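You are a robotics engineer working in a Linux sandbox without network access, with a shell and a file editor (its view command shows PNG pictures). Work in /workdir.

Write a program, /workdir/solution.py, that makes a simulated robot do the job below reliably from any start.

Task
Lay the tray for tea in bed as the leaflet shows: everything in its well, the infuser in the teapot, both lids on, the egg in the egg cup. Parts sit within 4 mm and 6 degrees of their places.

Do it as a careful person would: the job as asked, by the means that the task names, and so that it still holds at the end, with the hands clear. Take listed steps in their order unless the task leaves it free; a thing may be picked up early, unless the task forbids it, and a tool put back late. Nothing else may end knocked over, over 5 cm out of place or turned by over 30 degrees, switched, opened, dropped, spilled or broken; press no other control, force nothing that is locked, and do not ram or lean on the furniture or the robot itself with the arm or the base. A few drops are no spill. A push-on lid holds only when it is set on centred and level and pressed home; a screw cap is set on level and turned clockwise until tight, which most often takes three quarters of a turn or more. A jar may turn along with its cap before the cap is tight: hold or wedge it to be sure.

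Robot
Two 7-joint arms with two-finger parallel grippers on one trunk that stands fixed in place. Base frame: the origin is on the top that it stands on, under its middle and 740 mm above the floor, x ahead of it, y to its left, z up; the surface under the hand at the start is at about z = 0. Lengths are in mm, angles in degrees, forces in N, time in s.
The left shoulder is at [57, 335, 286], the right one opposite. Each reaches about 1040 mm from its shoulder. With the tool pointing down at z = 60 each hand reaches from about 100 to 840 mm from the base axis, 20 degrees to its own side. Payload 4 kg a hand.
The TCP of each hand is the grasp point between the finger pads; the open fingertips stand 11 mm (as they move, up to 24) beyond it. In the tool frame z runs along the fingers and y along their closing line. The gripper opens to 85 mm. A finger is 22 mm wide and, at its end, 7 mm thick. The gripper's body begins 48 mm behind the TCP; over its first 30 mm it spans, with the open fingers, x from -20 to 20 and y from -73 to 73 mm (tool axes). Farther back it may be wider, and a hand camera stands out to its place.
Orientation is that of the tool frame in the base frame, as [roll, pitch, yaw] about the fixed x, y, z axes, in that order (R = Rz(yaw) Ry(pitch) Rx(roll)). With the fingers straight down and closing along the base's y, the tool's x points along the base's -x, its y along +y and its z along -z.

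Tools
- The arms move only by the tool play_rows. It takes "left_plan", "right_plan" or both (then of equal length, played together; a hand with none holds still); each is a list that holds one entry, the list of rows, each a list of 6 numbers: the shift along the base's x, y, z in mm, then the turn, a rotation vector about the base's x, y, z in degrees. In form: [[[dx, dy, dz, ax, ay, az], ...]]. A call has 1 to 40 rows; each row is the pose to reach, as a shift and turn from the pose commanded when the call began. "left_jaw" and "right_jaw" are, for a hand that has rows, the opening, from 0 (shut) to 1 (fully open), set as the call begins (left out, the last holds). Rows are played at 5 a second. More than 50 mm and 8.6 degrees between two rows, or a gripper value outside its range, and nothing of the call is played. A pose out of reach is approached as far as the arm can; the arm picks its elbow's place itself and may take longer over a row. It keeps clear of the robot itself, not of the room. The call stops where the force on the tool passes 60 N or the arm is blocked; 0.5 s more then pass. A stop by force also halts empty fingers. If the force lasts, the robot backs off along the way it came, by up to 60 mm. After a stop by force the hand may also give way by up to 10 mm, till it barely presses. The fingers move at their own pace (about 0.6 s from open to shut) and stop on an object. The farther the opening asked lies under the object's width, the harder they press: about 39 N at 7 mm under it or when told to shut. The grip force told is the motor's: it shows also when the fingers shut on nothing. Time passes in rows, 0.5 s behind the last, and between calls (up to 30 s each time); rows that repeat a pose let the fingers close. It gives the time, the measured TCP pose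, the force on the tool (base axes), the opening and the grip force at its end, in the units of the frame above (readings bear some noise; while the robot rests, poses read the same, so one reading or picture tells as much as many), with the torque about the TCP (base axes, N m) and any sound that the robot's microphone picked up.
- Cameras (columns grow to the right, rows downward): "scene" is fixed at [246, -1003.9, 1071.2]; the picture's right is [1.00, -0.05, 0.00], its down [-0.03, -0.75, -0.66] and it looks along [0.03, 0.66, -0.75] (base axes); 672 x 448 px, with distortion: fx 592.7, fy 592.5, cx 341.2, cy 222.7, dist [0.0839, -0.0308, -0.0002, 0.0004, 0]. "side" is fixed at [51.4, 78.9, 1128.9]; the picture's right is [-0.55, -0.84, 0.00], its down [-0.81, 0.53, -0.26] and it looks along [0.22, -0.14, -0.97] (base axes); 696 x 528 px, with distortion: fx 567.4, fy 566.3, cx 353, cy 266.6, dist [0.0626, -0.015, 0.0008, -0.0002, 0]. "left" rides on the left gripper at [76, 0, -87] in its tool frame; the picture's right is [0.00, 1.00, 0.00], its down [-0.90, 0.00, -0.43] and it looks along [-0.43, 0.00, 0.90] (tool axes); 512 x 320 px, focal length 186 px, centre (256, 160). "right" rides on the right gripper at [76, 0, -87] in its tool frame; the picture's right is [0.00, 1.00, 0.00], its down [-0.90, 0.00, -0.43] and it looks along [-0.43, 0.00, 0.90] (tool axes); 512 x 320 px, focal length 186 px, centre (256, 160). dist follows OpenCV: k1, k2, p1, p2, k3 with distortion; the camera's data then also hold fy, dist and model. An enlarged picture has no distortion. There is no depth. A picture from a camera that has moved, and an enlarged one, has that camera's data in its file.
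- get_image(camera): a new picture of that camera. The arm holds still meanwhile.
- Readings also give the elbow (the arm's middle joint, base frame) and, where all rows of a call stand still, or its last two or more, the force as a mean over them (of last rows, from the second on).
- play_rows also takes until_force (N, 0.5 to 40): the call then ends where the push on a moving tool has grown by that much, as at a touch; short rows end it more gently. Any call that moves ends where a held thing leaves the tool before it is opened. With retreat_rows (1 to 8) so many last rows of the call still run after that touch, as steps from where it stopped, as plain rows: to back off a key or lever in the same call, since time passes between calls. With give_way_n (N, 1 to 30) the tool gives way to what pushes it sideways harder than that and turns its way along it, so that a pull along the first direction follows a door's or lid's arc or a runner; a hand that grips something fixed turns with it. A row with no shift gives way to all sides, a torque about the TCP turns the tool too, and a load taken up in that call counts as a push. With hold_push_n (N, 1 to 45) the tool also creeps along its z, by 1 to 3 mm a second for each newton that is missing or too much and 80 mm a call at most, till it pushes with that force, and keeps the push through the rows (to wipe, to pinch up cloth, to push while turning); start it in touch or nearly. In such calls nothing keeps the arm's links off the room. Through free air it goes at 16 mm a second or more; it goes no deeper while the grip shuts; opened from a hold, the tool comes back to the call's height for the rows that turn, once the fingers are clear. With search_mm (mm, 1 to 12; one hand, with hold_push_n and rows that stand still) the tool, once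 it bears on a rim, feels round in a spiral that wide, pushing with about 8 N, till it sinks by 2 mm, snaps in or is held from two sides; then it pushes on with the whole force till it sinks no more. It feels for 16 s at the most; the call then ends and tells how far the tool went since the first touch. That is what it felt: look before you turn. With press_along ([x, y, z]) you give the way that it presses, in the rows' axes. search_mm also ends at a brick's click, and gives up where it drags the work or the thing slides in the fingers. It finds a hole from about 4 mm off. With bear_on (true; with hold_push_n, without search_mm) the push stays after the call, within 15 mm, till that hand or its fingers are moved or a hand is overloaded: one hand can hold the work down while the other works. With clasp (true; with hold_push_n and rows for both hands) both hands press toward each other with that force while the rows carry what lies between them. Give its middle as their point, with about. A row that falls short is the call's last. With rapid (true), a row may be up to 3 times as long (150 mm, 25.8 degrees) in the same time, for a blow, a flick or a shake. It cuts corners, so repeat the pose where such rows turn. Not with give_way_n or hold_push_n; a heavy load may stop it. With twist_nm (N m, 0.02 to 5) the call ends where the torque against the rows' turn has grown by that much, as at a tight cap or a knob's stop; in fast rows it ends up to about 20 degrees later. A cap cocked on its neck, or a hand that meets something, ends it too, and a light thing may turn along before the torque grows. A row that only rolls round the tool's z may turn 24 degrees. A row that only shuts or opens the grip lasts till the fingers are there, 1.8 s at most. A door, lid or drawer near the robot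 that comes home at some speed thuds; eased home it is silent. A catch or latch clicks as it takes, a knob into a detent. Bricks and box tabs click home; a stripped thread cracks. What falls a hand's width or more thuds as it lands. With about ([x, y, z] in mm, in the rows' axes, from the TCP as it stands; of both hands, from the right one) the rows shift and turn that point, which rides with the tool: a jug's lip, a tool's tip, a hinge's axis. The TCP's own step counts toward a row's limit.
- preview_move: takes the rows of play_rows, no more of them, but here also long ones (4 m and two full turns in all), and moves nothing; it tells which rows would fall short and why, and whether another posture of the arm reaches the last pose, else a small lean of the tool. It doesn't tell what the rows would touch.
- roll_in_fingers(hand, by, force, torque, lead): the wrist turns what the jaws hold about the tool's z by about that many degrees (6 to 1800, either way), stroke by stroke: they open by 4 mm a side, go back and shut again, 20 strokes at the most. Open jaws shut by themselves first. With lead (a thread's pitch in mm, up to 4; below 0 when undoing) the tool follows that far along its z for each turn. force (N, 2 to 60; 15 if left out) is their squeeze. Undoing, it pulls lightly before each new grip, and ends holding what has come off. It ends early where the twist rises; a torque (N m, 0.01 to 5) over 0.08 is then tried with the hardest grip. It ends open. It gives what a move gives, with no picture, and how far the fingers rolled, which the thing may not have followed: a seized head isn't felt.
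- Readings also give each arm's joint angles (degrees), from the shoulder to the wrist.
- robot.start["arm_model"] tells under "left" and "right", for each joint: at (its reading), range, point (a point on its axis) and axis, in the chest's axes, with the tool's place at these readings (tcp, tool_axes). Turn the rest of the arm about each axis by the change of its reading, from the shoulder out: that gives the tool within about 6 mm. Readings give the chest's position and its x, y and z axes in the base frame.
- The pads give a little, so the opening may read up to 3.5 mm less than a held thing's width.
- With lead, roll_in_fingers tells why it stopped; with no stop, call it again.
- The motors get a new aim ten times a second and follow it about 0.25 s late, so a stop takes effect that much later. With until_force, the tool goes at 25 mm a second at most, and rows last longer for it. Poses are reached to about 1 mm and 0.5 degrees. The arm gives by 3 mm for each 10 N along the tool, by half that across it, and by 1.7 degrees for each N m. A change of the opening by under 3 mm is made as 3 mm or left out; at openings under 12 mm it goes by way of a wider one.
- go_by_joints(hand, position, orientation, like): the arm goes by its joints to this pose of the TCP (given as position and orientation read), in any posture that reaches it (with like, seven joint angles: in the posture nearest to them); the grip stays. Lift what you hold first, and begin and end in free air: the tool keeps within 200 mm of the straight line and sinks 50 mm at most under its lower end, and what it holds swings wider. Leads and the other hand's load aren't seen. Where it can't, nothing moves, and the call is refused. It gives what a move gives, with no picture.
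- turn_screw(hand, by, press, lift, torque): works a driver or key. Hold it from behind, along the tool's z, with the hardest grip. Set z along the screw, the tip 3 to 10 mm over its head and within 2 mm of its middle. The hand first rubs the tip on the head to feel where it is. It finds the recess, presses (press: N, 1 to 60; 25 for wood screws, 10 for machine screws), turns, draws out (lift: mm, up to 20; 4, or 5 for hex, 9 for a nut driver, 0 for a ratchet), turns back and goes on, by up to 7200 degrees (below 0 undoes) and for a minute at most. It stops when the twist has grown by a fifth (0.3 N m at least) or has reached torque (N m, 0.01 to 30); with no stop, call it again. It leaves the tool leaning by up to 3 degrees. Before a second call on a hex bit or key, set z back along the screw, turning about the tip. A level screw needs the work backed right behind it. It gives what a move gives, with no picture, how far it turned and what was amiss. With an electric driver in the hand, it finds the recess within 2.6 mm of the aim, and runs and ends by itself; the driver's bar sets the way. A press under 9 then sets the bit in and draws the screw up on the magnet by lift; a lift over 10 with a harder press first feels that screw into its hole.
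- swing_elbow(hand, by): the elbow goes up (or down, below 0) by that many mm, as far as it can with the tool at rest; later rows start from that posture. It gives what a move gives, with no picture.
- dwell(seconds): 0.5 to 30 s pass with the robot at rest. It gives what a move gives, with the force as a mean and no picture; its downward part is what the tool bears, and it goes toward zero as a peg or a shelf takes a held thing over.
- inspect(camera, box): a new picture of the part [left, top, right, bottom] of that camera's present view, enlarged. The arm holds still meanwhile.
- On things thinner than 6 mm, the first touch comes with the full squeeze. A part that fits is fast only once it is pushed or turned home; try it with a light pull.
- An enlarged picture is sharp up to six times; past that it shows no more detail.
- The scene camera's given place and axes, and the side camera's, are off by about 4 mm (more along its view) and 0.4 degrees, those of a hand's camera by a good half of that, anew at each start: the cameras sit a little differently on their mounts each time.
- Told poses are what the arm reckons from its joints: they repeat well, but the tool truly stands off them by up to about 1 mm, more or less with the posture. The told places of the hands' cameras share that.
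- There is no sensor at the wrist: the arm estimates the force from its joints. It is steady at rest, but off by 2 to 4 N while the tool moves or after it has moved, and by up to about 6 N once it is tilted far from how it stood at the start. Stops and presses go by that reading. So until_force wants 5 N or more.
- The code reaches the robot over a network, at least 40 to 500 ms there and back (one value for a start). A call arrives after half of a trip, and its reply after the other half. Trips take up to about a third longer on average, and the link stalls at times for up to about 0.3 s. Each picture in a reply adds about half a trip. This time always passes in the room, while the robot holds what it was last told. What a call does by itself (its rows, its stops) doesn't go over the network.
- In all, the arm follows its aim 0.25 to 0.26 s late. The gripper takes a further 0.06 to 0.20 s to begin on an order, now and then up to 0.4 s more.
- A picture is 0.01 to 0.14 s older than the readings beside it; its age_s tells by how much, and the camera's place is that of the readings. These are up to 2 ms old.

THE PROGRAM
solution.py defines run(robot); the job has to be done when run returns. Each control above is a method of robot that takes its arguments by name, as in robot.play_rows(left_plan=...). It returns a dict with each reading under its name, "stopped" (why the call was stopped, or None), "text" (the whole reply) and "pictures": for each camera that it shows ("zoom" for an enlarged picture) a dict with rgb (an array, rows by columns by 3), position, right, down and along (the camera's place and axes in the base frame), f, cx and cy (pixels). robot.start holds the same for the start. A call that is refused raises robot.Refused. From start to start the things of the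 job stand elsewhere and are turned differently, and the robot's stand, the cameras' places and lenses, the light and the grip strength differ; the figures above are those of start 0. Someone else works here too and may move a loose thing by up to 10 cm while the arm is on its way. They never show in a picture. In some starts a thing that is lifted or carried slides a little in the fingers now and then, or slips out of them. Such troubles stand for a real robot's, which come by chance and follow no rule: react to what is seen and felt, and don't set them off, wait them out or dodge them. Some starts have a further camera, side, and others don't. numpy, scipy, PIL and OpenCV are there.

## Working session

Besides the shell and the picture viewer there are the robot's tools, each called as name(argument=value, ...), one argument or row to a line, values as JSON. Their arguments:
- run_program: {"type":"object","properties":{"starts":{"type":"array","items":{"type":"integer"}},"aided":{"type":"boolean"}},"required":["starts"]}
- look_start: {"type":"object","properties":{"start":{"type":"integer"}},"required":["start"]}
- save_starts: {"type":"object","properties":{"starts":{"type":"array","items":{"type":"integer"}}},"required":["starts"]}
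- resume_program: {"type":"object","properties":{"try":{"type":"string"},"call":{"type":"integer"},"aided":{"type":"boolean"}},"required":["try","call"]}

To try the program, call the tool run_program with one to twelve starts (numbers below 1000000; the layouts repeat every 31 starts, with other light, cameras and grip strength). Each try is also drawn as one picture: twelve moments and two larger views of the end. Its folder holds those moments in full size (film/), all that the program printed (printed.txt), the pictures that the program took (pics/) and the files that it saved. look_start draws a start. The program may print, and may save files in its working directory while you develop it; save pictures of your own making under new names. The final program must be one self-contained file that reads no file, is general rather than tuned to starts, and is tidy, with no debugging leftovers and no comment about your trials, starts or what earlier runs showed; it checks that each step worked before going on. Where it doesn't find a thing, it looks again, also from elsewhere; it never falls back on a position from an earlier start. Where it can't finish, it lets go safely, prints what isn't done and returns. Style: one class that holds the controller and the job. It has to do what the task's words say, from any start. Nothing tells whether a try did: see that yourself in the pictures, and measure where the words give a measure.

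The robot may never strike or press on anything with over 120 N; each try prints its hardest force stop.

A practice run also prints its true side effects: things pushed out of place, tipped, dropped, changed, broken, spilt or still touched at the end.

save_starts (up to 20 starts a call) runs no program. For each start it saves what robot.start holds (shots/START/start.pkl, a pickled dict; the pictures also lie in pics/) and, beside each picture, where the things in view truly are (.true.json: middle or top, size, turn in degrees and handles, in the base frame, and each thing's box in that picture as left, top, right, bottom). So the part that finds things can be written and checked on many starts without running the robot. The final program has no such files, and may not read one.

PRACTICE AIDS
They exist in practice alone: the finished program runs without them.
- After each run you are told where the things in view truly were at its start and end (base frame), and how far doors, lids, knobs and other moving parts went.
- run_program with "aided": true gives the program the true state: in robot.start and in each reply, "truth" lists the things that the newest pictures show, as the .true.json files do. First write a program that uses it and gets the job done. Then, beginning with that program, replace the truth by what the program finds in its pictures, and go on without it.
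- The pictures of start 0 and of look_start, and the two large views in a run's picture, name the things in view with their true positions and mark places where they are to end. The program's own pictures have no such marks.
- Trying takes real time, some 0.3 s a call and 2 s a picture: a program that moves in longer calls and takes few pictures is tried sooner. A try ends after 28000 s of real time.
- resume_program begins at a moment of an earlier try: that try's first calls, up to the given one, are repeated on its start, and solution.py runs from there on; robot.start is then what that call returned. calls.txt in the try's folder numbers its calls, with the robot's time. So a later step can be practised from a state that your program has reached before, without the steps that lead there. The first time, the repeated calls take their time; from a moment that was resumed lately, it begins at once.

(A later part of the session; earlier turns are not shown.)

View /workdir/out/a.png

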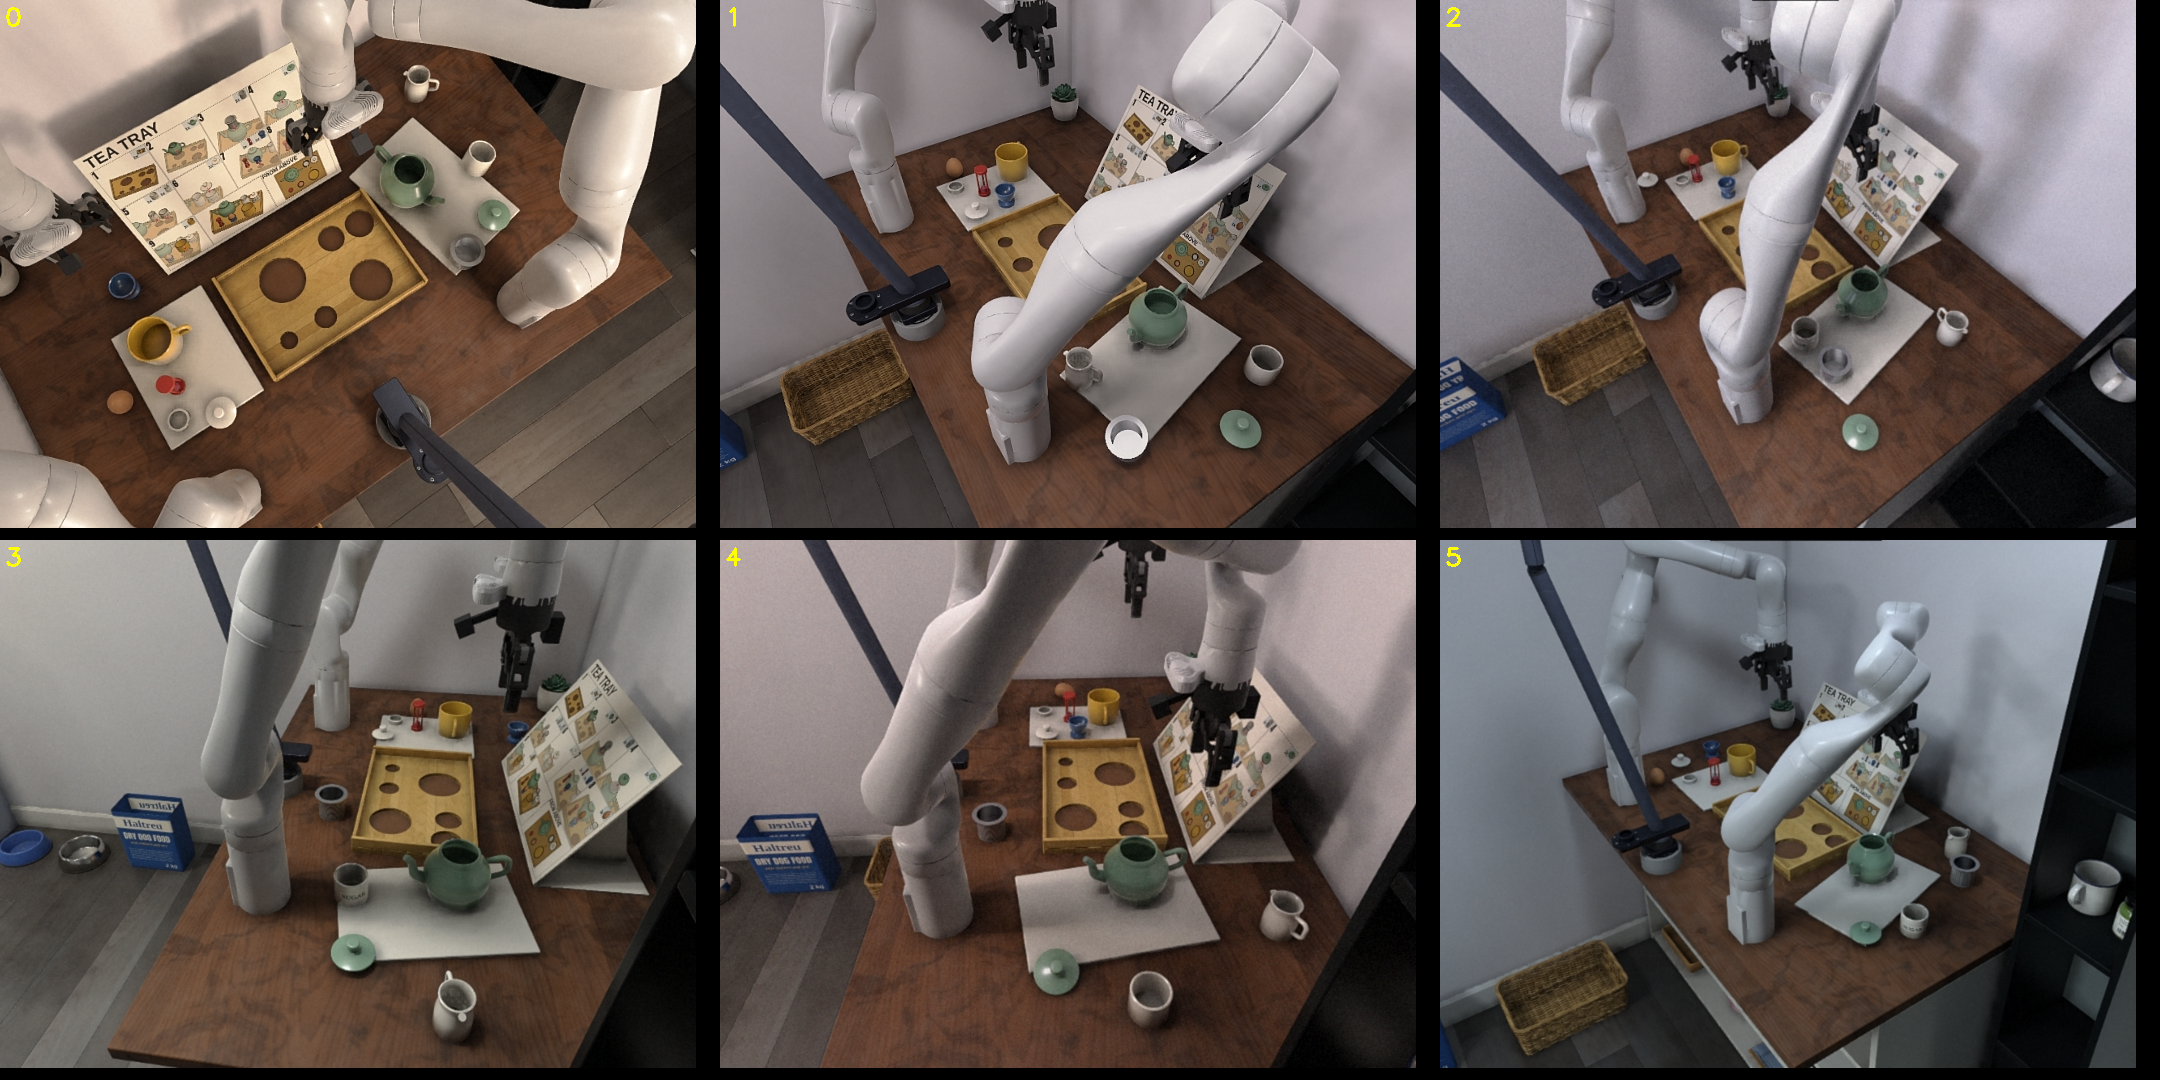

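View /workdir/out/b.png

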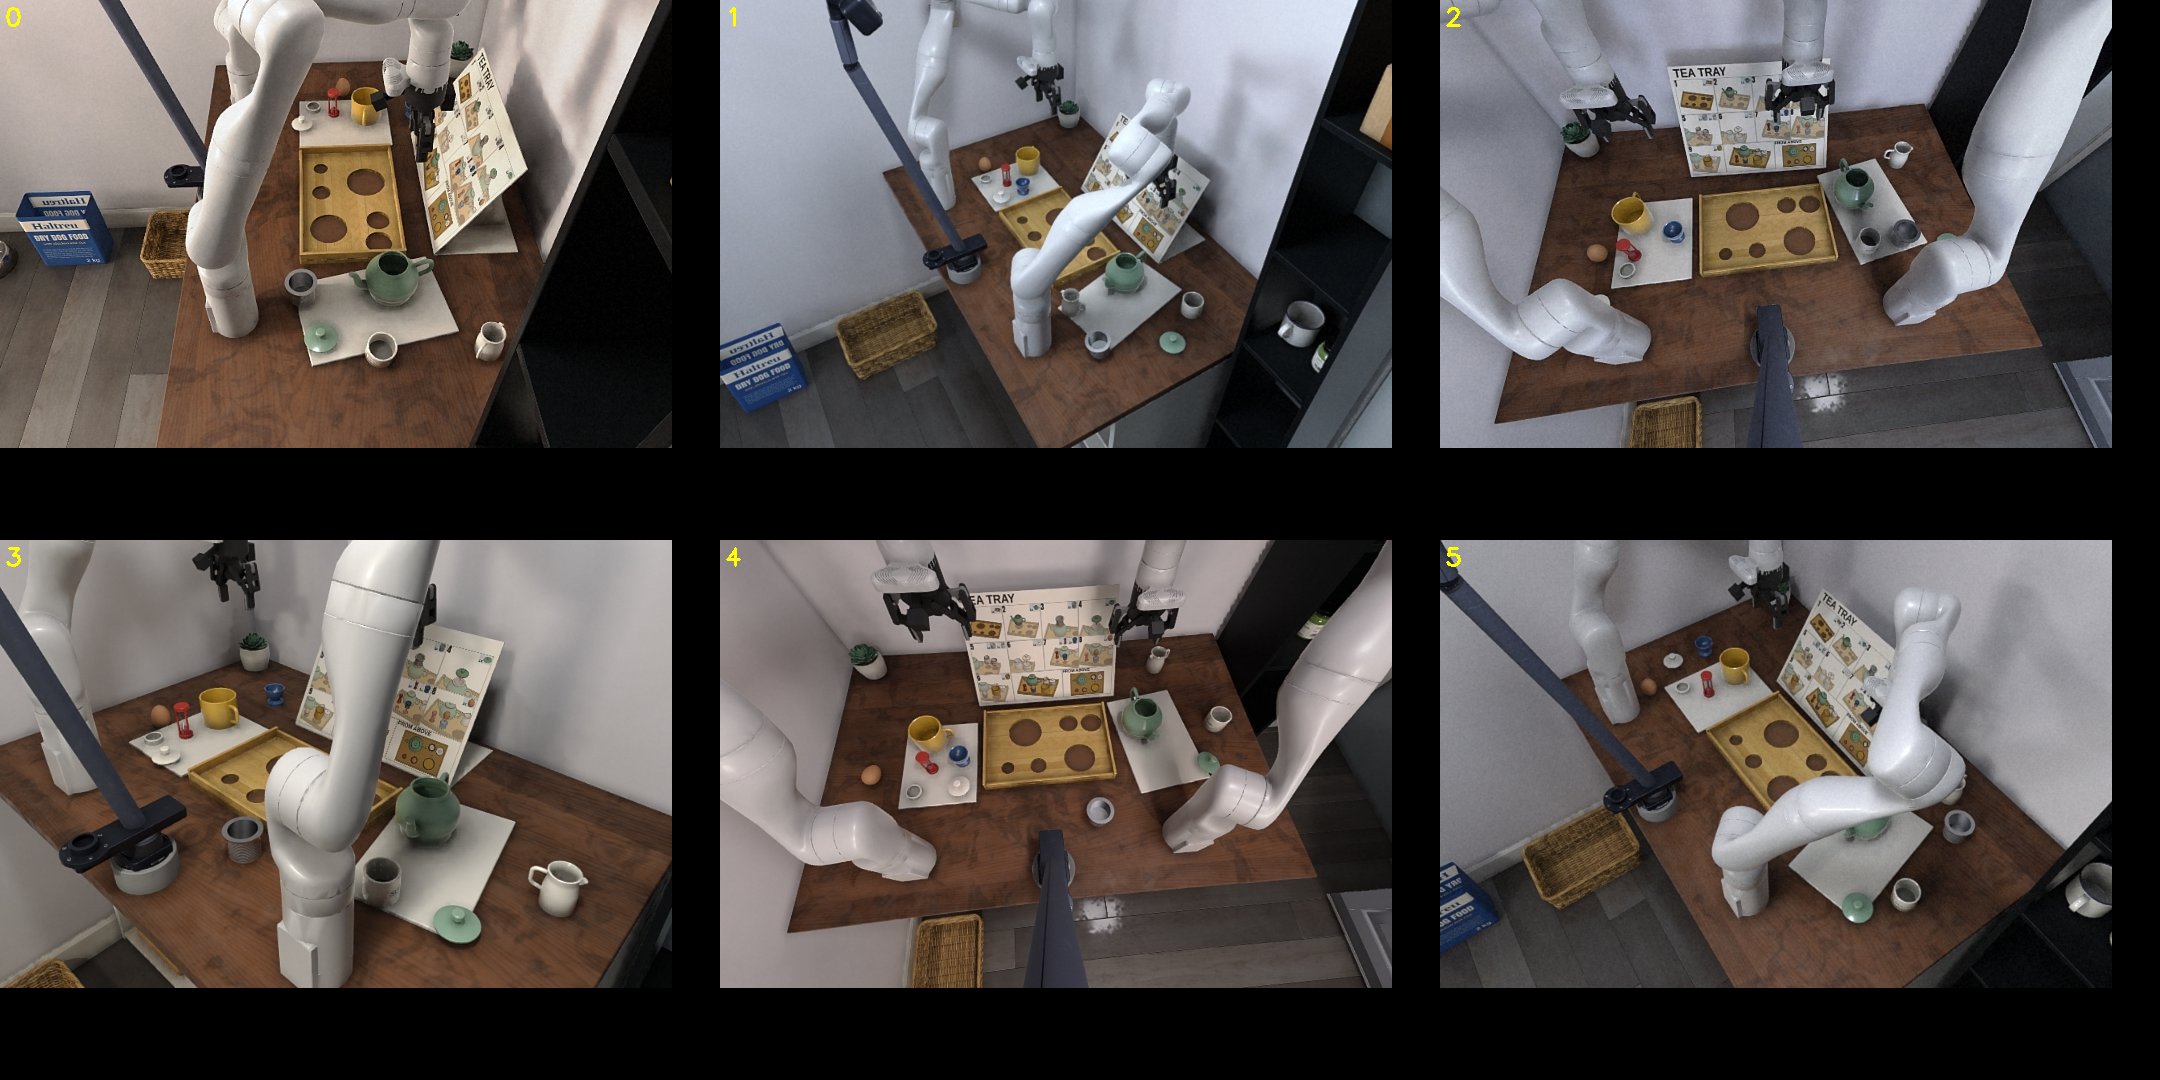

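```bash
cd /workdir; cat > dev/common.py <<'E'
import json,pickle,numpy as np,os
def load(s): return pickle.load(open(f'/workdir/shots/{s}/start.pkl','rb'))
def truth(s):
    T={}
    for c in ['scene','side','left','right']:
        p=f'/workdir/shots/{s}/pics/000_{c}.true.json'
        if os.path.exists(p):
            for t in json.load(open(p))['things']: T[t['name']]=t
    return T
E
python3 - <<'E'
import sys; sys.path.insert(0,'dev')
from common import *
names=sorted({n for s in range(40) for n in truth(s)})
for n in names:
    print('==',n, {tuple(truth(s)[n]['size']) for s in range(40) if n in truth(s)})
    out=[]
    for s in range(33):
        t=truth(s).get(n)
        out.append(f"{s}:({t['centre'][0]:.0f},{t['centre'][1]:.0f},{t['centre'][2]:.0f}|{t['yaw']:.0f}"+(f"|T{t['tilt']}" if t['tilt'] else '')+")" if t else f"{s}:-")
    print(' '.join(out))
E
cat > solution.py <<'E'
import numpy as np, cv2
def run(robot):
    def save(n,p): cv2.imwrite(n+'.png',p['rgb'][:,:,::-1])
    z=np.zeros((6,6)); 
    L=[[-10*i,30*i,10*i,0,0,0] for i in range(1,7)]
    R=[[-10*i,-40*i,10*i,0,0,0] for i in range(1,7)]
    r=robot.play_rows(left_plan=[L],right_plan=[R])
    print(r['text']); print(list(r['pictures']))
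    r=robot.get_image(camera='scene'); print(r['text'],r.keys())
    for i,b in enumerate([[220,55,400,185],[225,75,315,135],[305,70,395,130],[230,110,320,170],[305,110,395,170],[235,135,310,185],[285,130,345,180],[335,132,392,177]]):
        r=robot.inspect(camera='scene',box=b); p=r['pictures']['zoom']; print(r['text'],{k:(v if k!='rgb' else v.shape) for k,v in p.items()})
        save(f'leaf{i}',p)
E
```

```text
== bamboo bed tray {(360.0, 240.0, 36.0)}
0:(313,-15,18|-90) 1:(313,-15,18|-90) 2:(313,-15,18|-90) 3:(313,-15,18|-90) 4:(346,-11,18|-90) 5:(331,-58,18|-89) 6:(313,-15,18|-90) 7:(313,-115,18|-90) 8:(287,-161,18|-90) 9:(313,-15,18|-90) 10:(313,35,18|-90) 11:(313,-65,18|-90) 12:(313,-115,18|-90) 13:(313,-115,18|-90) 14:(335,-13,18|-89) 15:(313,-15,18|-90) 16:(313,-15,18|-90) 17:(313,35,18|-90) 18:(313,-15,18|-90) 19:(313,-15,18|-90) 20:(334,-12,18|-87) 21:(313,-15,18|-90) 22:(326,38,18|-89) 23:(313,-15,18|-90) 24:(316,-63,18|-91) 25:(313,35,18|-90) 26:(313,-65,18|-90) 27:(313,-15,18|-90) 28:(349,41,18|-88) 29:(313,-15,18|-90) 30:(313,-15,18|-90) 31:(313,-15,18|-90) 32:(313,-15,18|-90)
== blue egg cup {(52.0, 50.0, 45.0)}
0:(513,314,23|54) 1:(318,230,31|180) 2:(318,230,31|180) 3:(552,301,23|-118) 4:(318,230,31|180) 5:(364,401,23|-2) 6:(318,230,31|180) 7:(530,214,23|-34) 8:(313,292,23|130) 9:(306,407,31|-12) 10:(434,274,31|-9) 11:(199,221,31|-157) 12:(296,284,31|-175) 13:(318,130,31|180) 14:(318,230,31|180) 15:(549,285,23|-125) 16:(337,235,31|178) 17:(99,459,23|92) 18:(318,230,31|180) 19:(320,237,31|177) 20:(505,269,23|-97) 21:(318,230,31|180) 22:(303,429,31|134) 23:(318,230,31|180) 24:(318,180,31|180) 25:(318,280,31|180) 26:(391,364,23|168) 27:(318,230,31|180) 28:(406,459,27|-82|T13) 29:(318,230,31|180) 30:(435,442,23|6) 31:(513,314,23|54) 32:(318,230,31|180)
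== boiled egg {(42.0, 40.0, 54.0)}
0:(320,422,27|114) 1:(259,413,27|-73) 2:(287,425,27|-107) 3:(289,406,27|94) 4:(292,463,19|-99|T98) 5:(152,345,27|-111) 6:(253,434,21|-168|T76) 7:(126,157,27|40) 8:(177,292,27|-15) 9:(158,401,27|-102) 10:(307,419,35|4) 11:(407,399,19|147|T98) 12:(393,310,27|-68) 13:(351,347,19|6|T98) 14:(233,350,37|-180|T1) 15:(241,409,27|-12) 16:(386,439,21|178|T76) 17:(363,475,27|134) 18:(204,406,27|8) 19:(377,424,27|54) 20:(226,453,19|149|T98) 21:- 22:(402,470,27|-42) 23:(300,420,19|112|T98) 24:(263,337,35|-29) 25:(321,500,19|-1|T98) 26:(192,378,27|-95) 27:(169,398,27|9) 28:(479,329,27|-9) 29:(181,420,27|166) 30:(331,414,27|34) 31:(320,422,27|114) 32:(259,413,27|-73)
== enamel mug {(118.0, 86.0, 80.0)}
0:- 1:- 2:- 3:- 4:- 5:- 6:- 7:(595,-802,145|180) 8:(545,-852,145|180) 9:- 10:- 11:- 12:- 13:- 14:- 15:- 16:- 17:- 18:- 19:- 20:- 21:- 22:- 23:- 24:- 25:- 26:- 27:- 28:- 29:- 30:- 31:- 32:-
== green teapot lid {(68.0, 68.0, 31.0)}
0:(236,-393,24|-165) 1:(378,-521,16|38) 2:(202,-504,16|-14) 3:(235,-438,24|6) 4:(245,-456,21|-31|T16) 5:(242,-492,24|-118) 6:(331,-518,16|-135) 7:(211,-520,24|-137) 8:(1,-580,16|141) 9:(211,-428,24|142) 10:(184,-447,16|92) 11:(412,-497,16|-89) 12:(237,-561,24|99) 13:(243,-496,24|-172) 14:(230,-370,24|-106) 15:(333,-414,24|-66) 16:(127,-230,16|169) 17:(270,-403,24|100) 18:(189,-294,24|166) 19:(242,-436,24|-143) 20:(195,-468,16|-44|T1) 21:(146,-151,16|1) 22:(272,-381,24|61) 23:(126,-198,16|175) 24:(242,-499,24|26) 25:(332,-462,16|-93) 26:(342,-558,16|107) 27:(214,-415,24|-25) 28:(286,-407,23|107|T23) 29:(253,-457,20|102|T14) 30:(220,-428,24|-44) 31:(236,-393,24|-165) 32:(378,-521,16|38)
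== lid {(51.0, 51.0, 13.0)}
0:- 1:- 2:- 3:- 4:- 5:- 6:- 7:- 8:(545,-952,188|180) 9:- 10:- 11:- 12:- 13:- 14:- 15:- 16:- 17:- 18:- 19:- 20:- 21:- 22:- 23:- 24:- 25:- 26:- 27:- 28:- 29:- 30:- 31:- 32:-
== red sand timer {(32.0, 31.0, 78.0)}
0:(290,325,47|56) 1:(288,295,47|180) 2:(274,337,47|-61) 3:(294,317,47|147) 4:(299,310,47|-113) 5:(288,245,47|180) 6:(288,295,47|180) 7:(297,222,47|10) 8:(238,145,47|180) 9:(297,314,47|-179) 10:(296,296,47|-80) 11:(302,252,47|62) 12:(288,195,47|180) 13:(296,225,47|178) 14:(288,295,47|180) 15:(279,267,47|-1) 16:(298,327,47|153) 17:(308,385,47|38) 18:(288,317,47|89) 19:(314,310,47|-98) 20:(288,295,47|180) 21:(288,295,47|180) 22:(307,309,47|-47) 23:(288,295,47|180) 24:(288,245,47|180) 25:(288,345,47|180) 26:(281,276,47|-115) 27:(306,324,47|-132) 28:(288,345,47|180) 29:(284,331,47|-64) 30:(288,295,47|180) 31:(290,325,47|56) 32:(288,295,47|180)
== small green teapot {(188.0, 112.0, 92.0)}
0:(389,-277,54|12) 1:(385,-283,54|13) 2:(389,-277,54|12) 3:(388,-278,54|13) 4:(386,-287,54|9) 5:(389,-332,54|15) 6:(384,-274,54|10) 7:(388,-377,54|12) 8:(338,-427,54|12) 9:(394,-289,54|8) 10:(389,-227,54|12) 11:(389,-326,54|12) 12:(399,-401,54|14) 13:(389,-391,54|8) 14:(391,-280,54|13) 15:(389,-276,54|12) 16:(389,-277,54|12) 17:(389,-245,54|13) 18:(389,-277,54|12) 19:(389,-277,54|12) 20:(395,-307,54|13) 21:(384,-361,54|4) 22:(389,-226,54|12) 23:(389,-277,54|12) 24:(396,-341,54|14) 25:(392,-258,54|10) 26:(389,-326,54|12) 27:(389,-277,54|12) 28:(380,-243,54|-164) 29:(392,-278,54|11) 30:(389,-277,54|12) 31:(389,-276,54|12) 32:(385,-283,54|13)
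== steel infuser {(68.0, 66.0, 55.0)}
0:(198,-287,36|-129) 1:(193,-444,32|-17|T12) 2:(232,-378,36|-43) 3:(134,-82,28|-76) 4:(123,-128,28|159) 5:(555,-473,28|-163) 6:(158,-250,33|12|T13) 7:(205,-373,36|-162) 8:(312,-561,36|11) 9:(127,-105,28|27) 10:(164,-220,33|70|T14) 11:(127,-156,28|7) 12:(140,-239,28|91) 13:(137,-603,28|-96) 14:(312,-507,28|166) 15:(164,-285,32|-47|T12) 16:(226,-290,36|-168) 17:(141,-228,28|-61) 18:(127,-171,28|-142) 19:(489,-481,28|-89) 20:(130,-131,28|-106) 21:(225,-303,36|-48) 22:(209,-233,36|141) 23:(168,-297,33|71|T13) 24:(473,-530,28|27) 25:(215,-438,33|-18|T16) 26:(199,-374,36|-56) 27:(177,-265,36|-114|T2) 28:(145,-206,28|22) 29:(125,-157,28|-1) 30:(192,-309,36|-27) 31:(198,-287,36|-129) 32:(193,-444,32|-17|T12)
== succulent {(84.0, 84.0, 105.0)}
0:(670,515,53|-160) 1:- 2:(670,515,53|-160) 3:(670,515,53|-160) 4:- 5:- 6:(670,515,53|-160) 7:- 8:- 9:- 10:- 11:(670,465,53|-160) 12:- 13:- 14:- 15:- 16:- 17:(670,565,53|-160) 18:(670,515,53|-160) 19:- 20:(670,515,53|-160) 21:(670,515,53|-160) 22:(670,565,53|-160) 23:(670,515,53|-160) 24:- 25:(670,565,53|-160) 26:- 27:- 28:- 29:- 30:- 31:(670,515,53|-160) 32:-
== tea tray leaflet {(420.0, 193.0, 265.0)}
0:(593,25,133|-90) 1:(607,-57,133|-87) 2:(610,-20,133|-92) 3:(614,-23,133|-87) 4:(602,-23,133|-90) 5:(576,-28,133|-89) 6:(595,-15,133|-90) 7:(584,-75,133|-85) 8:(541,-124,133|-94) 9:(598,13,133|-97) 10:(606,10,133|-88) 11:(602,-90,133|-89) 12:(601,-107,133|-92) 13:(585,-74,133|-87) 14:(607,-20,133|-92) 15:(606,17,133|-91) 16:(598,25,133|-93) 17:(593,84,133|-94) 18:(582,27,133|-96) 19:(613,-32,133|-92) 20:(601,0,133|-88) 21:(586,20,133|-86) 22:(602,40,133|-90) 23:(595,-15,133|-90) 24:(583,-24,133|-94) 25:(587,37,133|-91) 26:(590,-14,133|-83) 27:(608,-3,133|-90) 28:(613,51,133|-87) 29:(611,-12,133|-89) 30:(601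,20,133|-93) 31:(593,25,133|-90) 32:(607,-57,133|-87)
== white china board {(310.0, 200.0, 8.0)}
0:(347,-320,4|12) 1:(344,-327,4|13) 2:(347,-320,4|12) 3:(347,-322,4|13) 4:(342,-328,4|9) 5:(349,-377,4|15) 6:(341,-316,4|10) 7:(347,-420,4|12) 8:(297,-470,4|12) 9:(350,-330,4|8) 10:(347,-270,4|12) 11:(347,-370,4|12) 12:(359,-446,4|14) 13:(345,-432,4|8) 14:(350,-324,4|13) 15:(347,-320,4|12) 16:(347,-320,4|12) 17:(348,-289,4|13) 18:(347,-320,4|12) 19:(347,-320,4|12) 20:(354,-352,4|13) 21:(384,-368,4|8) 22:(347,-270,4|12) 23:(347,-320,4|12) 24:(357,-386,4|14) 25:(349,-300,4|10) 26:(347,-370,4|12) 27:(347,-320,4|12) 28:(347,-282,4|15) 29:(349,-320,4|11) 30:(347,-320,4|12) 31:(347,-320,4|12) 32:(344,-327,4|13)
== white egg board {(200.0, 250.0, 20.0)}
0:(318,290,10|-90) 1:(318,290,10|-90) 2:(318,290,10|-90) 3:(318,290,10|-90) 4:(318,290,10|-90) 5:(318,240,10|-90) 6:(318,290,10|-90) 7:(318,190,10|-90) 8:(268,140,10|-90) 9:(327,310,10|-89) 10:(318,340,10|-90) 11:(318,240,10|-90) 12:(318,190,10|-90) 13:(318,190,10|-90) 14:(318,290,10|-90) 15:(318,290,10|-90) 16:(340,295,10|-92) 17:(318,340,10|-90) 18:(318,290,10|-90) 19:(324,297,10|-93) 20:(318,290,10|-90) 21:(318,290,10|-90) 22:(333,349,10|-91) 23:(318,290,10|-90) 24:(318,240,10|-90) 25:(318,340,10|-90) 26:(318,240,10|-90) 27:(318,290,10|-90) 28:(318,340,10|-90) 29:(318,290,10|-90) 30:(318,290,10|-90) 31:(318,290,10|-90) 32:(318,290,10|-90)
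== white milk jug {(52.0, 80.0, 68.0)}
0:(562,-433,34|135) 1:(201,-300,42|-152) 2:(500,-439,34|-6) 3:(382,-514,34|13) 4:(611,-391,34|-156) 5:(626,-387,34|-86) 6:(478,-393,42|145) 7:(522,-583,34|159) 8:(421,-507,42|-78) 9:(626,-383,34|-98) 10:(605,-328,34|-159) 11:(604,-369,34|-64) 12:(598,-511,34|0) 13:(515,-529,34|-5) 14:(611,-305,34|16) 15:(517,-433,34|53) 16:(248,-427,42|125) 17:(464,-443,34|105) 18:(482,-502,34|124) 19:(621,-398,34|56) 20:(348,-501,34|146) 21:(649,-286,34|-39) 22:(470,-412,34|-176) 23:(270,-429,42|39) 24:(586,-312,34|26) 25:(619,-263,34|-116) 26:(471,-407,42|-78) 27:(586,-430,34|-134) 28:(399,-360,42|-159) 29:(627,-402,34|-107) 30:(444,-478,34|-29) 31:(562,-433,34|135) 32:(201,-300,42|-152)
== white sugar lid {(58.0, 58.0, 31.0)}
0:(201,278,24|72) 1:(238,235,24|180) 2:(152,415,16|-20) 3:(207,262,24|169) 4:(238,235,24|180) 5:(264,418,16|-47) 6:(217,291,24|86) 7:(395,334,16|178) 8:(188,85,24|180) 9:(442,425,21|90|T15) 10:(196,326,24|-56) 11:(257,407,16|176) 12:(71,214,16|8) 13:(98,160,16|-67) 14:(183,464,16|139) 15:(217,272,24|96) 16:(205,284,21|67|T17) 17:(238,285,24|180) 18:(338,407,20|92|T13) 19:(292,377,24|-4) 20:(436,420,16|-140) 21:(189,472,16|-83) 22:(224,338,24|88) 23:(187,278,22|67|T21) 24:(238,185,24|180) 25:(238,285,24|180) 26:(238,185,24|180) 27:(328,440,16|-163) 28:(238,285,24|180) 29:(238,235,24|180) 30:(238,235,24|180) 31:(201,278,24|72) 32:(238,235,24|180)
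== white sugar pot {(58.0, 58.0, 50.0)}
0:(352,-435,31|-21|T13) 1:(493,-459,25|41) 2:(228,-282,33|-75) 3:(212,-316,33|20) 4:(374,-512,25|-178) 5:(345,-530,25|-49) 6:(140,-156,25|82) 7:(346,-579,25|143) 8:(453,-624,25|110) 9:(379,-500,25|64) 10:(388,-353,33|172) 11:(187,-315,33|-118) 12:(395,-563,29|40|T10) 13:(156,-407,29|-169|T9) 14:(349,-386,33|13) 15:(598,-293,25|-49) 16:(389,-474,25|-107) 17:(347,-417,29|41|T10) 18:(260,-491,25|41) 19:(356,-486,25|170) 20:(453,-458,29|103|T9) 21:(411,-476,31|-138|T15) 22:(593,-255,25|-78) 23:(610,-282,25|-169) 24:(357,-448,33|14) 25:(227,-268,33|104) 26:(490,-518,25|-141) 27:(359,-429,31|103|T15) 28:(595,-319,25|46) 29:(347,-520,25|64) 30:(553,-458,25|80) 31:(352,-435,31|-21|T13) 32:(493,-459,25|41)
== yellow cup {(84.0, 113.0, 68.0)}
0:(378,296,42|170) 1:(403,342,42|-46) 2:(391,335,42|-95) 3:(390,300,42|180) 4:(390,300,42|180) 5:(390,250,42|180) 6:(390,335,42|113) 7:(397,184,42|179) 8:(340,150,42|180) 9:(399,321,42|-179) 10:(417,385,42|-58) 11:(390,250,42|180) 12:(390,200,42|180) 13:(390,200,42|180) 14:(390,300,42|180) 15:(383,299,42|-15) 16:(412,303,42|178) 17:(390,350,42|180) 18:(390,300,42|180) 19:(413,279,42|-11) 20:(390,300,42|180) 21:(390,300,42|180) 22:(406,358,42|179) 23:(390,300,42|180) 24:(390,250,42|180) 25:(390,350,42|180) 26:(390,250,42|180) 27:(390,300,42|180) 28:(390,350,42|180) 29:(390,300,42|180) 30:(383,246,42|-169) 31:(377,296,42|170) 32:(403,342,42|-46)
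```

run_program(
  starts=[2],
)

```text
start 2: the program ran to its end; ended at 6 s after 10 calls; force stops 0; side effects: none; picture: runs/003_start2/film.png
truly, at the start (base frame, mm): bamboo bed tray middle [313.0, -15.0, 18.0], turned -90.0 degrees; small green teapot middle [389.0, -277.0, 54.0], turned 12.0 degrees; yellow cup middle [391.0, 335.0, 42.0], turned -95.0 degrees; white milk jug middle [500.0, -439.0, 34.0], turned -6.0 degrees; white sugar pot middle [228.0, -282.0, 33.0], turned -75.0 degrees; blue egg cup middle [318.0, 230.0, 31.0], turned 180.0 degrees; red sand timer middle [274.0, 337.0, 47.0], turned -61.0 degrees; steel infuser middle [232.0, -378.0, 36.0], turned -43.0 degrees; green teapot lid middle [202.0, -504.0, 16.0], turned -14.0 degrees; white sugar lid middle [152.0, 415.0, 16.0], turned -20.0 degrees; boiled egg middle [287.0, 425.0, 27.0], turned -107.0 degrees; tea tray leaflet middle [610.0, -20.0, 133.0], turned -92.0 degrees; white egg board middle [318.0, 290.0, 10.0], turned -90.0 degrees; white china board middle [347.0, -320.0, 4.0], turned 12.0 degrees; succulent middle [670.0, 515.0, 53.0], turned -160.0 degrees
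truly, at the end (base frame, mm): bamboo bed tray middle [313.0, -15.0, 18.0], turned -90.0 degrees; small green teapot middle [389.0, -277.0, 54.0], turned 12.0 degrees; yellow cup middle [391.0, 335.0, 42.0], turned -95.0 degrees; white milk jug middle [500.0, -439.0, 34.0], turned -6.0 degrees; white sugar pot middle [228.0, -282.0, 33.0], turned -75.0 degrees; blue egg cup middle [318.0, 230.0, 31.0], turned 180.0 degrees; red sand timer middle [274.0, 337.0, 47.0], turned -61.0 degrees; steel infuser middle [232.0, -378.0, 36.0], turned -43.0 degrees; green teapot lid middle [202.0, -504.0, 16.0], turned -14.0 degrees; white sugar lid middle [152.0, 415.0, 16.0], turned -20.0 degrees; boiled egg middle [287.0, 425.0, 27.0], turned -107.0 degrees; white china board middle [347.0, -320.0, 4.0], turned 12.0 degrees; white egg board middle [318.0, 290.0, 10.0], turned -90.0 degrees; succulent middle [670.0, 515.0, 53.0], turned -160.0 degrees
mmanded pose is now the measured one
[]
taken dict_keys(['stopped', 'text', 'taken', 'pictures'])
3.53 times; it has an f, cx and cy of its own {'position': array([-95.4,  -8.5, 806.2]), 'right': array([-0.1305, -0.9914,  0.    ]), 'down': array([-0.8735,  0.115 , -0.4731]), 'along': array([ 0.469 , -0.0618, -0.881 ]), 'f': 1120.0, 'cx': 443.9, 'cy': 579.2, 'age_s': 0.047, 'rgb': (448, 672, 3)}
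7.58 times; it has an f, cx and cy of its own {'position': array([-95.4,  -8.5, 806.2]), 'right': array([-0.1305, -0.9914,  0.    ]), 'down': array([-0.8735,  0.115 , -0.4731]), 'along': array([ 0.469 , -0.0618, -0.881 ]), 'f': 2407.6, 'cx': 867.1, 'cy': 1101.8, 'age_s': 0.048, 'rgb': (448, 672, 3)}
7.53 times; it has an f, cx and cy of its own {'position': array([-95.4,  -8.5, 806.2]), 'right': array([-0.1305, -0.9914,  0.    ]), 'down': array([-0.8735,  0.115 , -0.4731]), 'along': array([ 0.469 , -0.0618, -0.881 ]), 'f': 2392.7, 'cx': 270.2, 'cy': 1135.2, 'age_s': 0.049, 'rgb': (448, 672, 3)}
7.52 times; it has an f, cx and cy of its own {'position': array([-95.4,  -8.5, 806.2]), 'right': array([-0.1305, -0.9914,  0.    ]), 'down': array([-0.8735,  0.115 , -0.4731]), 'along': array([ 0.469 , -0.0618, -0.881 ]), 'f': 2390.6, 'cx': 828.5, 'cy': 839.7, 'age_s': 0.04, 'rgb': (448, 672, 3)}
7.50 times; it has an f, cx and cy of its own {'position': array([-95.4,  -8.5, 806.2]), 'right': array([-0.1305, -0.9914,  0.    ]), 'down': array([-0.8735,  0.115 , -0.4731]), 'along': array([ 0.469 , -0.0618, -0.881 ]), 'f': 2382.2, 'cx': 270.2, 'cy': 839.1, 'age_s': 0.032, 'rgb': (448, 672, 3)}
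9.00 times; it has an f, cx and cy of its own {'position': array([-95.4,  -8.5, 806.2]), 'right': array([-0.1305, -0.9914,  0.    ]), 'down': array([-0.8735,  0.115 , -0.4731]), 'along': array([ 0.469 , -0.0618, -0.881 ]), 'f': 2858.2, 'cx': 948.5, 'cy': 783.6, 'age_s': 0.033, 'rgb': (448, 672, 3)}
9.05 times; it has an f, cx and cy of its own {'position': array([-95.4,  -8.5, 806.2]), 'right': array([-0.1305, -0.9914,  0.    ]), 'down': array([-0.8735,  0.115 , -0.4731]), 'along': array([ 0.469 , -0.0618, -0.881 ]), 'f': 2876.3, 'cx': 572.4, 'cy': 833.3, 'age_s': 0.024, 'rgb': (448, 672, 3)}
10.06 times; it has an f, cx and cy of its own {'position': array([-95.4,  -8.5, 806.2]), 'right': array([-0.1305, -0.9914,  0.    ]), 'down': array([-0.8735,  0.115 , -0.4731]), 'along': array([ 0.469 , -0.0618, -0.881 ]), 'f': 3195.9, 'cx': 112.7, 'cy': 906.1, 'age_s': 0.025, 'rgb': (448, 672, 3)}
```

```bash
cd /workdir; ls -R runs/003_start2; cat runs/003_start2/printed.txt | head -40; cat runs/003_start2/calls.txt; cd runs/003_start2; python3 -c "
import cv2,numpy as np,glob
f=sorted(glob.glob('**/leaf*.png',recursive=True)); print(f)
I=[cv2.imread(x) for x in f]; I.append(I[0]*0)
cv2.imwrite('/workdir/out/a.png',np.vstack([np.hstack(I[i:i+3]) for i in (0,3,6)]))"
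```

```text
runs/003_start2:
calls.txt
film
film.png
leaf0.png
leaf1.png
leaf2.png
leaf3.png
leaf4.png
leaf5.png
leaf6.png
leaf7.png
pics
printed.txt
solution.py

runs/003_start2/film:
00_0s.png
01_0s.png
02_0s.png
03_3s.png
04_3s.png
05_3s.png
06_3s.png
07_3s.png
08_3s.png
09_6s.png
10_6s.png
11_6s.png

runs/003_start2/pics:
000_left.json
000_left.png
000_right.json
000_right.png
000_scene.json
000_scene.png
000_side.json
000_side.png
002_scene.json
002_scene.png
003_zoom.json
003_zoom.png
004_zoom.json
004_zoom.png
005_zoom.json
005_zoom.png
006_zoom.json
006_zoom.png
007_zoom.json
007_zoom.png
008_zoom.json
008_zoom.png
009_zoom.json
009_zoom.png
010_zoom.json
010_zoom.png
time: 3.2
left_position: [414.7, 435.0, 308.5]
left_orientation: [178.9, 0.4, 179.1]
left_contact_force: [0.3, -1.0, 0.0]
left_ft_torque: [0.06, 0.2, -0.02]
left_gripper_width: 85.1
left_grasp_force: 0.1
left_joint angles: [-70.9, 29.0, -83.6, 95.2, 30.3, 82.2, 164.7]
left_elbow: [113.9, 521.2, 657.0]
right_position: [388.6, -337.0, 338.9]
right_orientation: [180.0, 0.0, -180.0]
right_contact_force: [-0.3, -0.6, 0.1]
right_ft_torque: [0.23, -0.07, -0.1]
right_gripper_width: 85.1
right_grasp_force: 0.0
right_joint angles: [-50.7, 6.6, -54.5, 96.6, 5.4, 79.6, 175.3]
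right_elbow: [81.0, -367.8, 703.9]
left joints allow a turn about the tool's z of: [40.0, -360.0]
right joints allow a turn about the tool's z of: [350.0, 0.0]
the left upper arm leant on something, up to 70 N
chest position: [0.1, 0.1, 285.8]
chest axes: [[1.0, 0.0, 0.0], [0.0, 1.0, 0.0], [0.0, 0.0, 1.0]]
head pan, tilt: [-7.5, 61.8]
hardest press of base, trunk or arm so far: 68 N
stops so far: 1
stopped in row 6 (left hand): the arm was blocked (upper arm on something outside); the commanded pose is now the measured one
[]
taken dict_keys(['stopped', 'text', 'taken', 'pictures'])
3.53 times; it has an f, cx and cy of its own {'position': array([-95.4,  -8.5, 806.2]), 'right': array([-0.1305, -0.9914,  0.    ]), 'down': array([-0.8735,  0.115 , -0.4731]), 'along': array([ 0.469 , -0.0618, -0.881 ]), 'f': 1120.0, 'cx': 443.9, 'cy': 579.2, 'age_s': 0.047, 'rgb': (448, 672, 3)}
7.58 times; it has an f, cx and cy of its own {'position': array([-95.4,  -8.5, 806.2]), 'right': array([-0.1305, -0.9914,  0.    ]), 'down': array([-0.8735,  0.115 , -0.4731]), 'along': array([ 0.469 , -0.0618, -0.881 ]), 'f': 2407.6, 'cx': 867.1, 'cy': 1101.8, 'age_s': 0.048, 'rgb': (448, 672, 3)}
7.53 times; it has an f, cx and cy of its own {'position': array([-95.4,  -8.5, 806.2]), 'right': array([-0.1305, -0.9914,  0.    ]), 'down': array([-0.8735,  0.115 , -0.4731]), 'along': array([ 0.469 , -0.0618, -0.881 ]), 'f': 2392.7, 'cx': 270.2, 'cy': 1135.2, 'age_s': 0.049, 'rgb': (448, 672, 3)}
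7.52 times; it has an f, cx and cy of its own {'position': array([-95.4,  -8.5, 806.2]), 'right': array([-0.1305, -0.9914,  0.    ]), 'down': array([-0.8735,  0.115 , -0.4731]), 'along': array([ 0.469 , -0.0618, -0.881 ]), 'f': 2390.6, 'cx': 828.5, 'cy': 839.7, 'age_s': 0.04, 'rgb': (448, 672, 3)}
7.50 times; it has an f, cx and cy of its own {'position': array([-95.4,  -8.5, 806.2]), 'right': array([-0.1305, -0.9914,  0.    ]), 'down': array([-0.8735,  0.115 , -0.4731]), 'along': array([ 0.469 , -0.0618, -0.881 ]), 'f': 2382.2, 'cx': 270.2, 'cy': 839.1, 'age_s': 0.032, 'rgb': (448, 672, 3)}
9.00 times; it has an f, cx and cy of its own {'position': array([-95.4,  -8.5, 806.2]), 'right': array([-0.1305, -0.9914,  0.    ]), 'down': array([-0.8735,  0.115 , -0.4731]), 'along': array([ 0.469 , -0.0618, -0.881 ]), 'f': 2858.2, 'cx': 948.5, 'cy': 783.6, 'age_s': 0.033, 'rgb': (448, 672, 3)}
9.05 times; it has an f, cx and cy of its own {'position': array([-95.4,  -8.5, 806.2]), 'right': array([-0.1305, -0.9914,  0.    ]), 'down': array([-0.8735,  0.115 , -0.4731]), 'along': array([ 0.469 , -0.0618, -0.881 ]), 'f': 2876.3, 'cx': 572.4, 'cy': 833.3, 'age_s': 0.024, 'rgb': (448, 672, 3)}
10.06 times; it has an f, cx and cy of its own {'position': array([-95.4,  -8.5, 806.2]), 'right': array([-0.1305, -0.9914,  0.    ]), 'down': array([-0.8735,  0.115 , -0.4731]), 'along': array([ 0.469 , -0.0618, -0.881 ]), 'f': 3195.9, 'cx': 112.7, 'cy': 906.1, 'age_s': 0.025, 'rgb': (448, 672, 3)}
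1 3.2 s play_rows
2 3.4 s get_image
3 3.7 s inspect
4 4.0 s inspect
5 4.3 s inspect
6 4.6 s inspect
7 4.8 s inspect
8 5.2 s inspect
9 5.4 s inspect
10 5.7 s inspect
['leaf0.png', 'leaf1.png', 'leaf2.png', 'leaf3.png', 'leaf4.png', 'leaf5.png', 'leaf6.png', 'leaf7.png']
```

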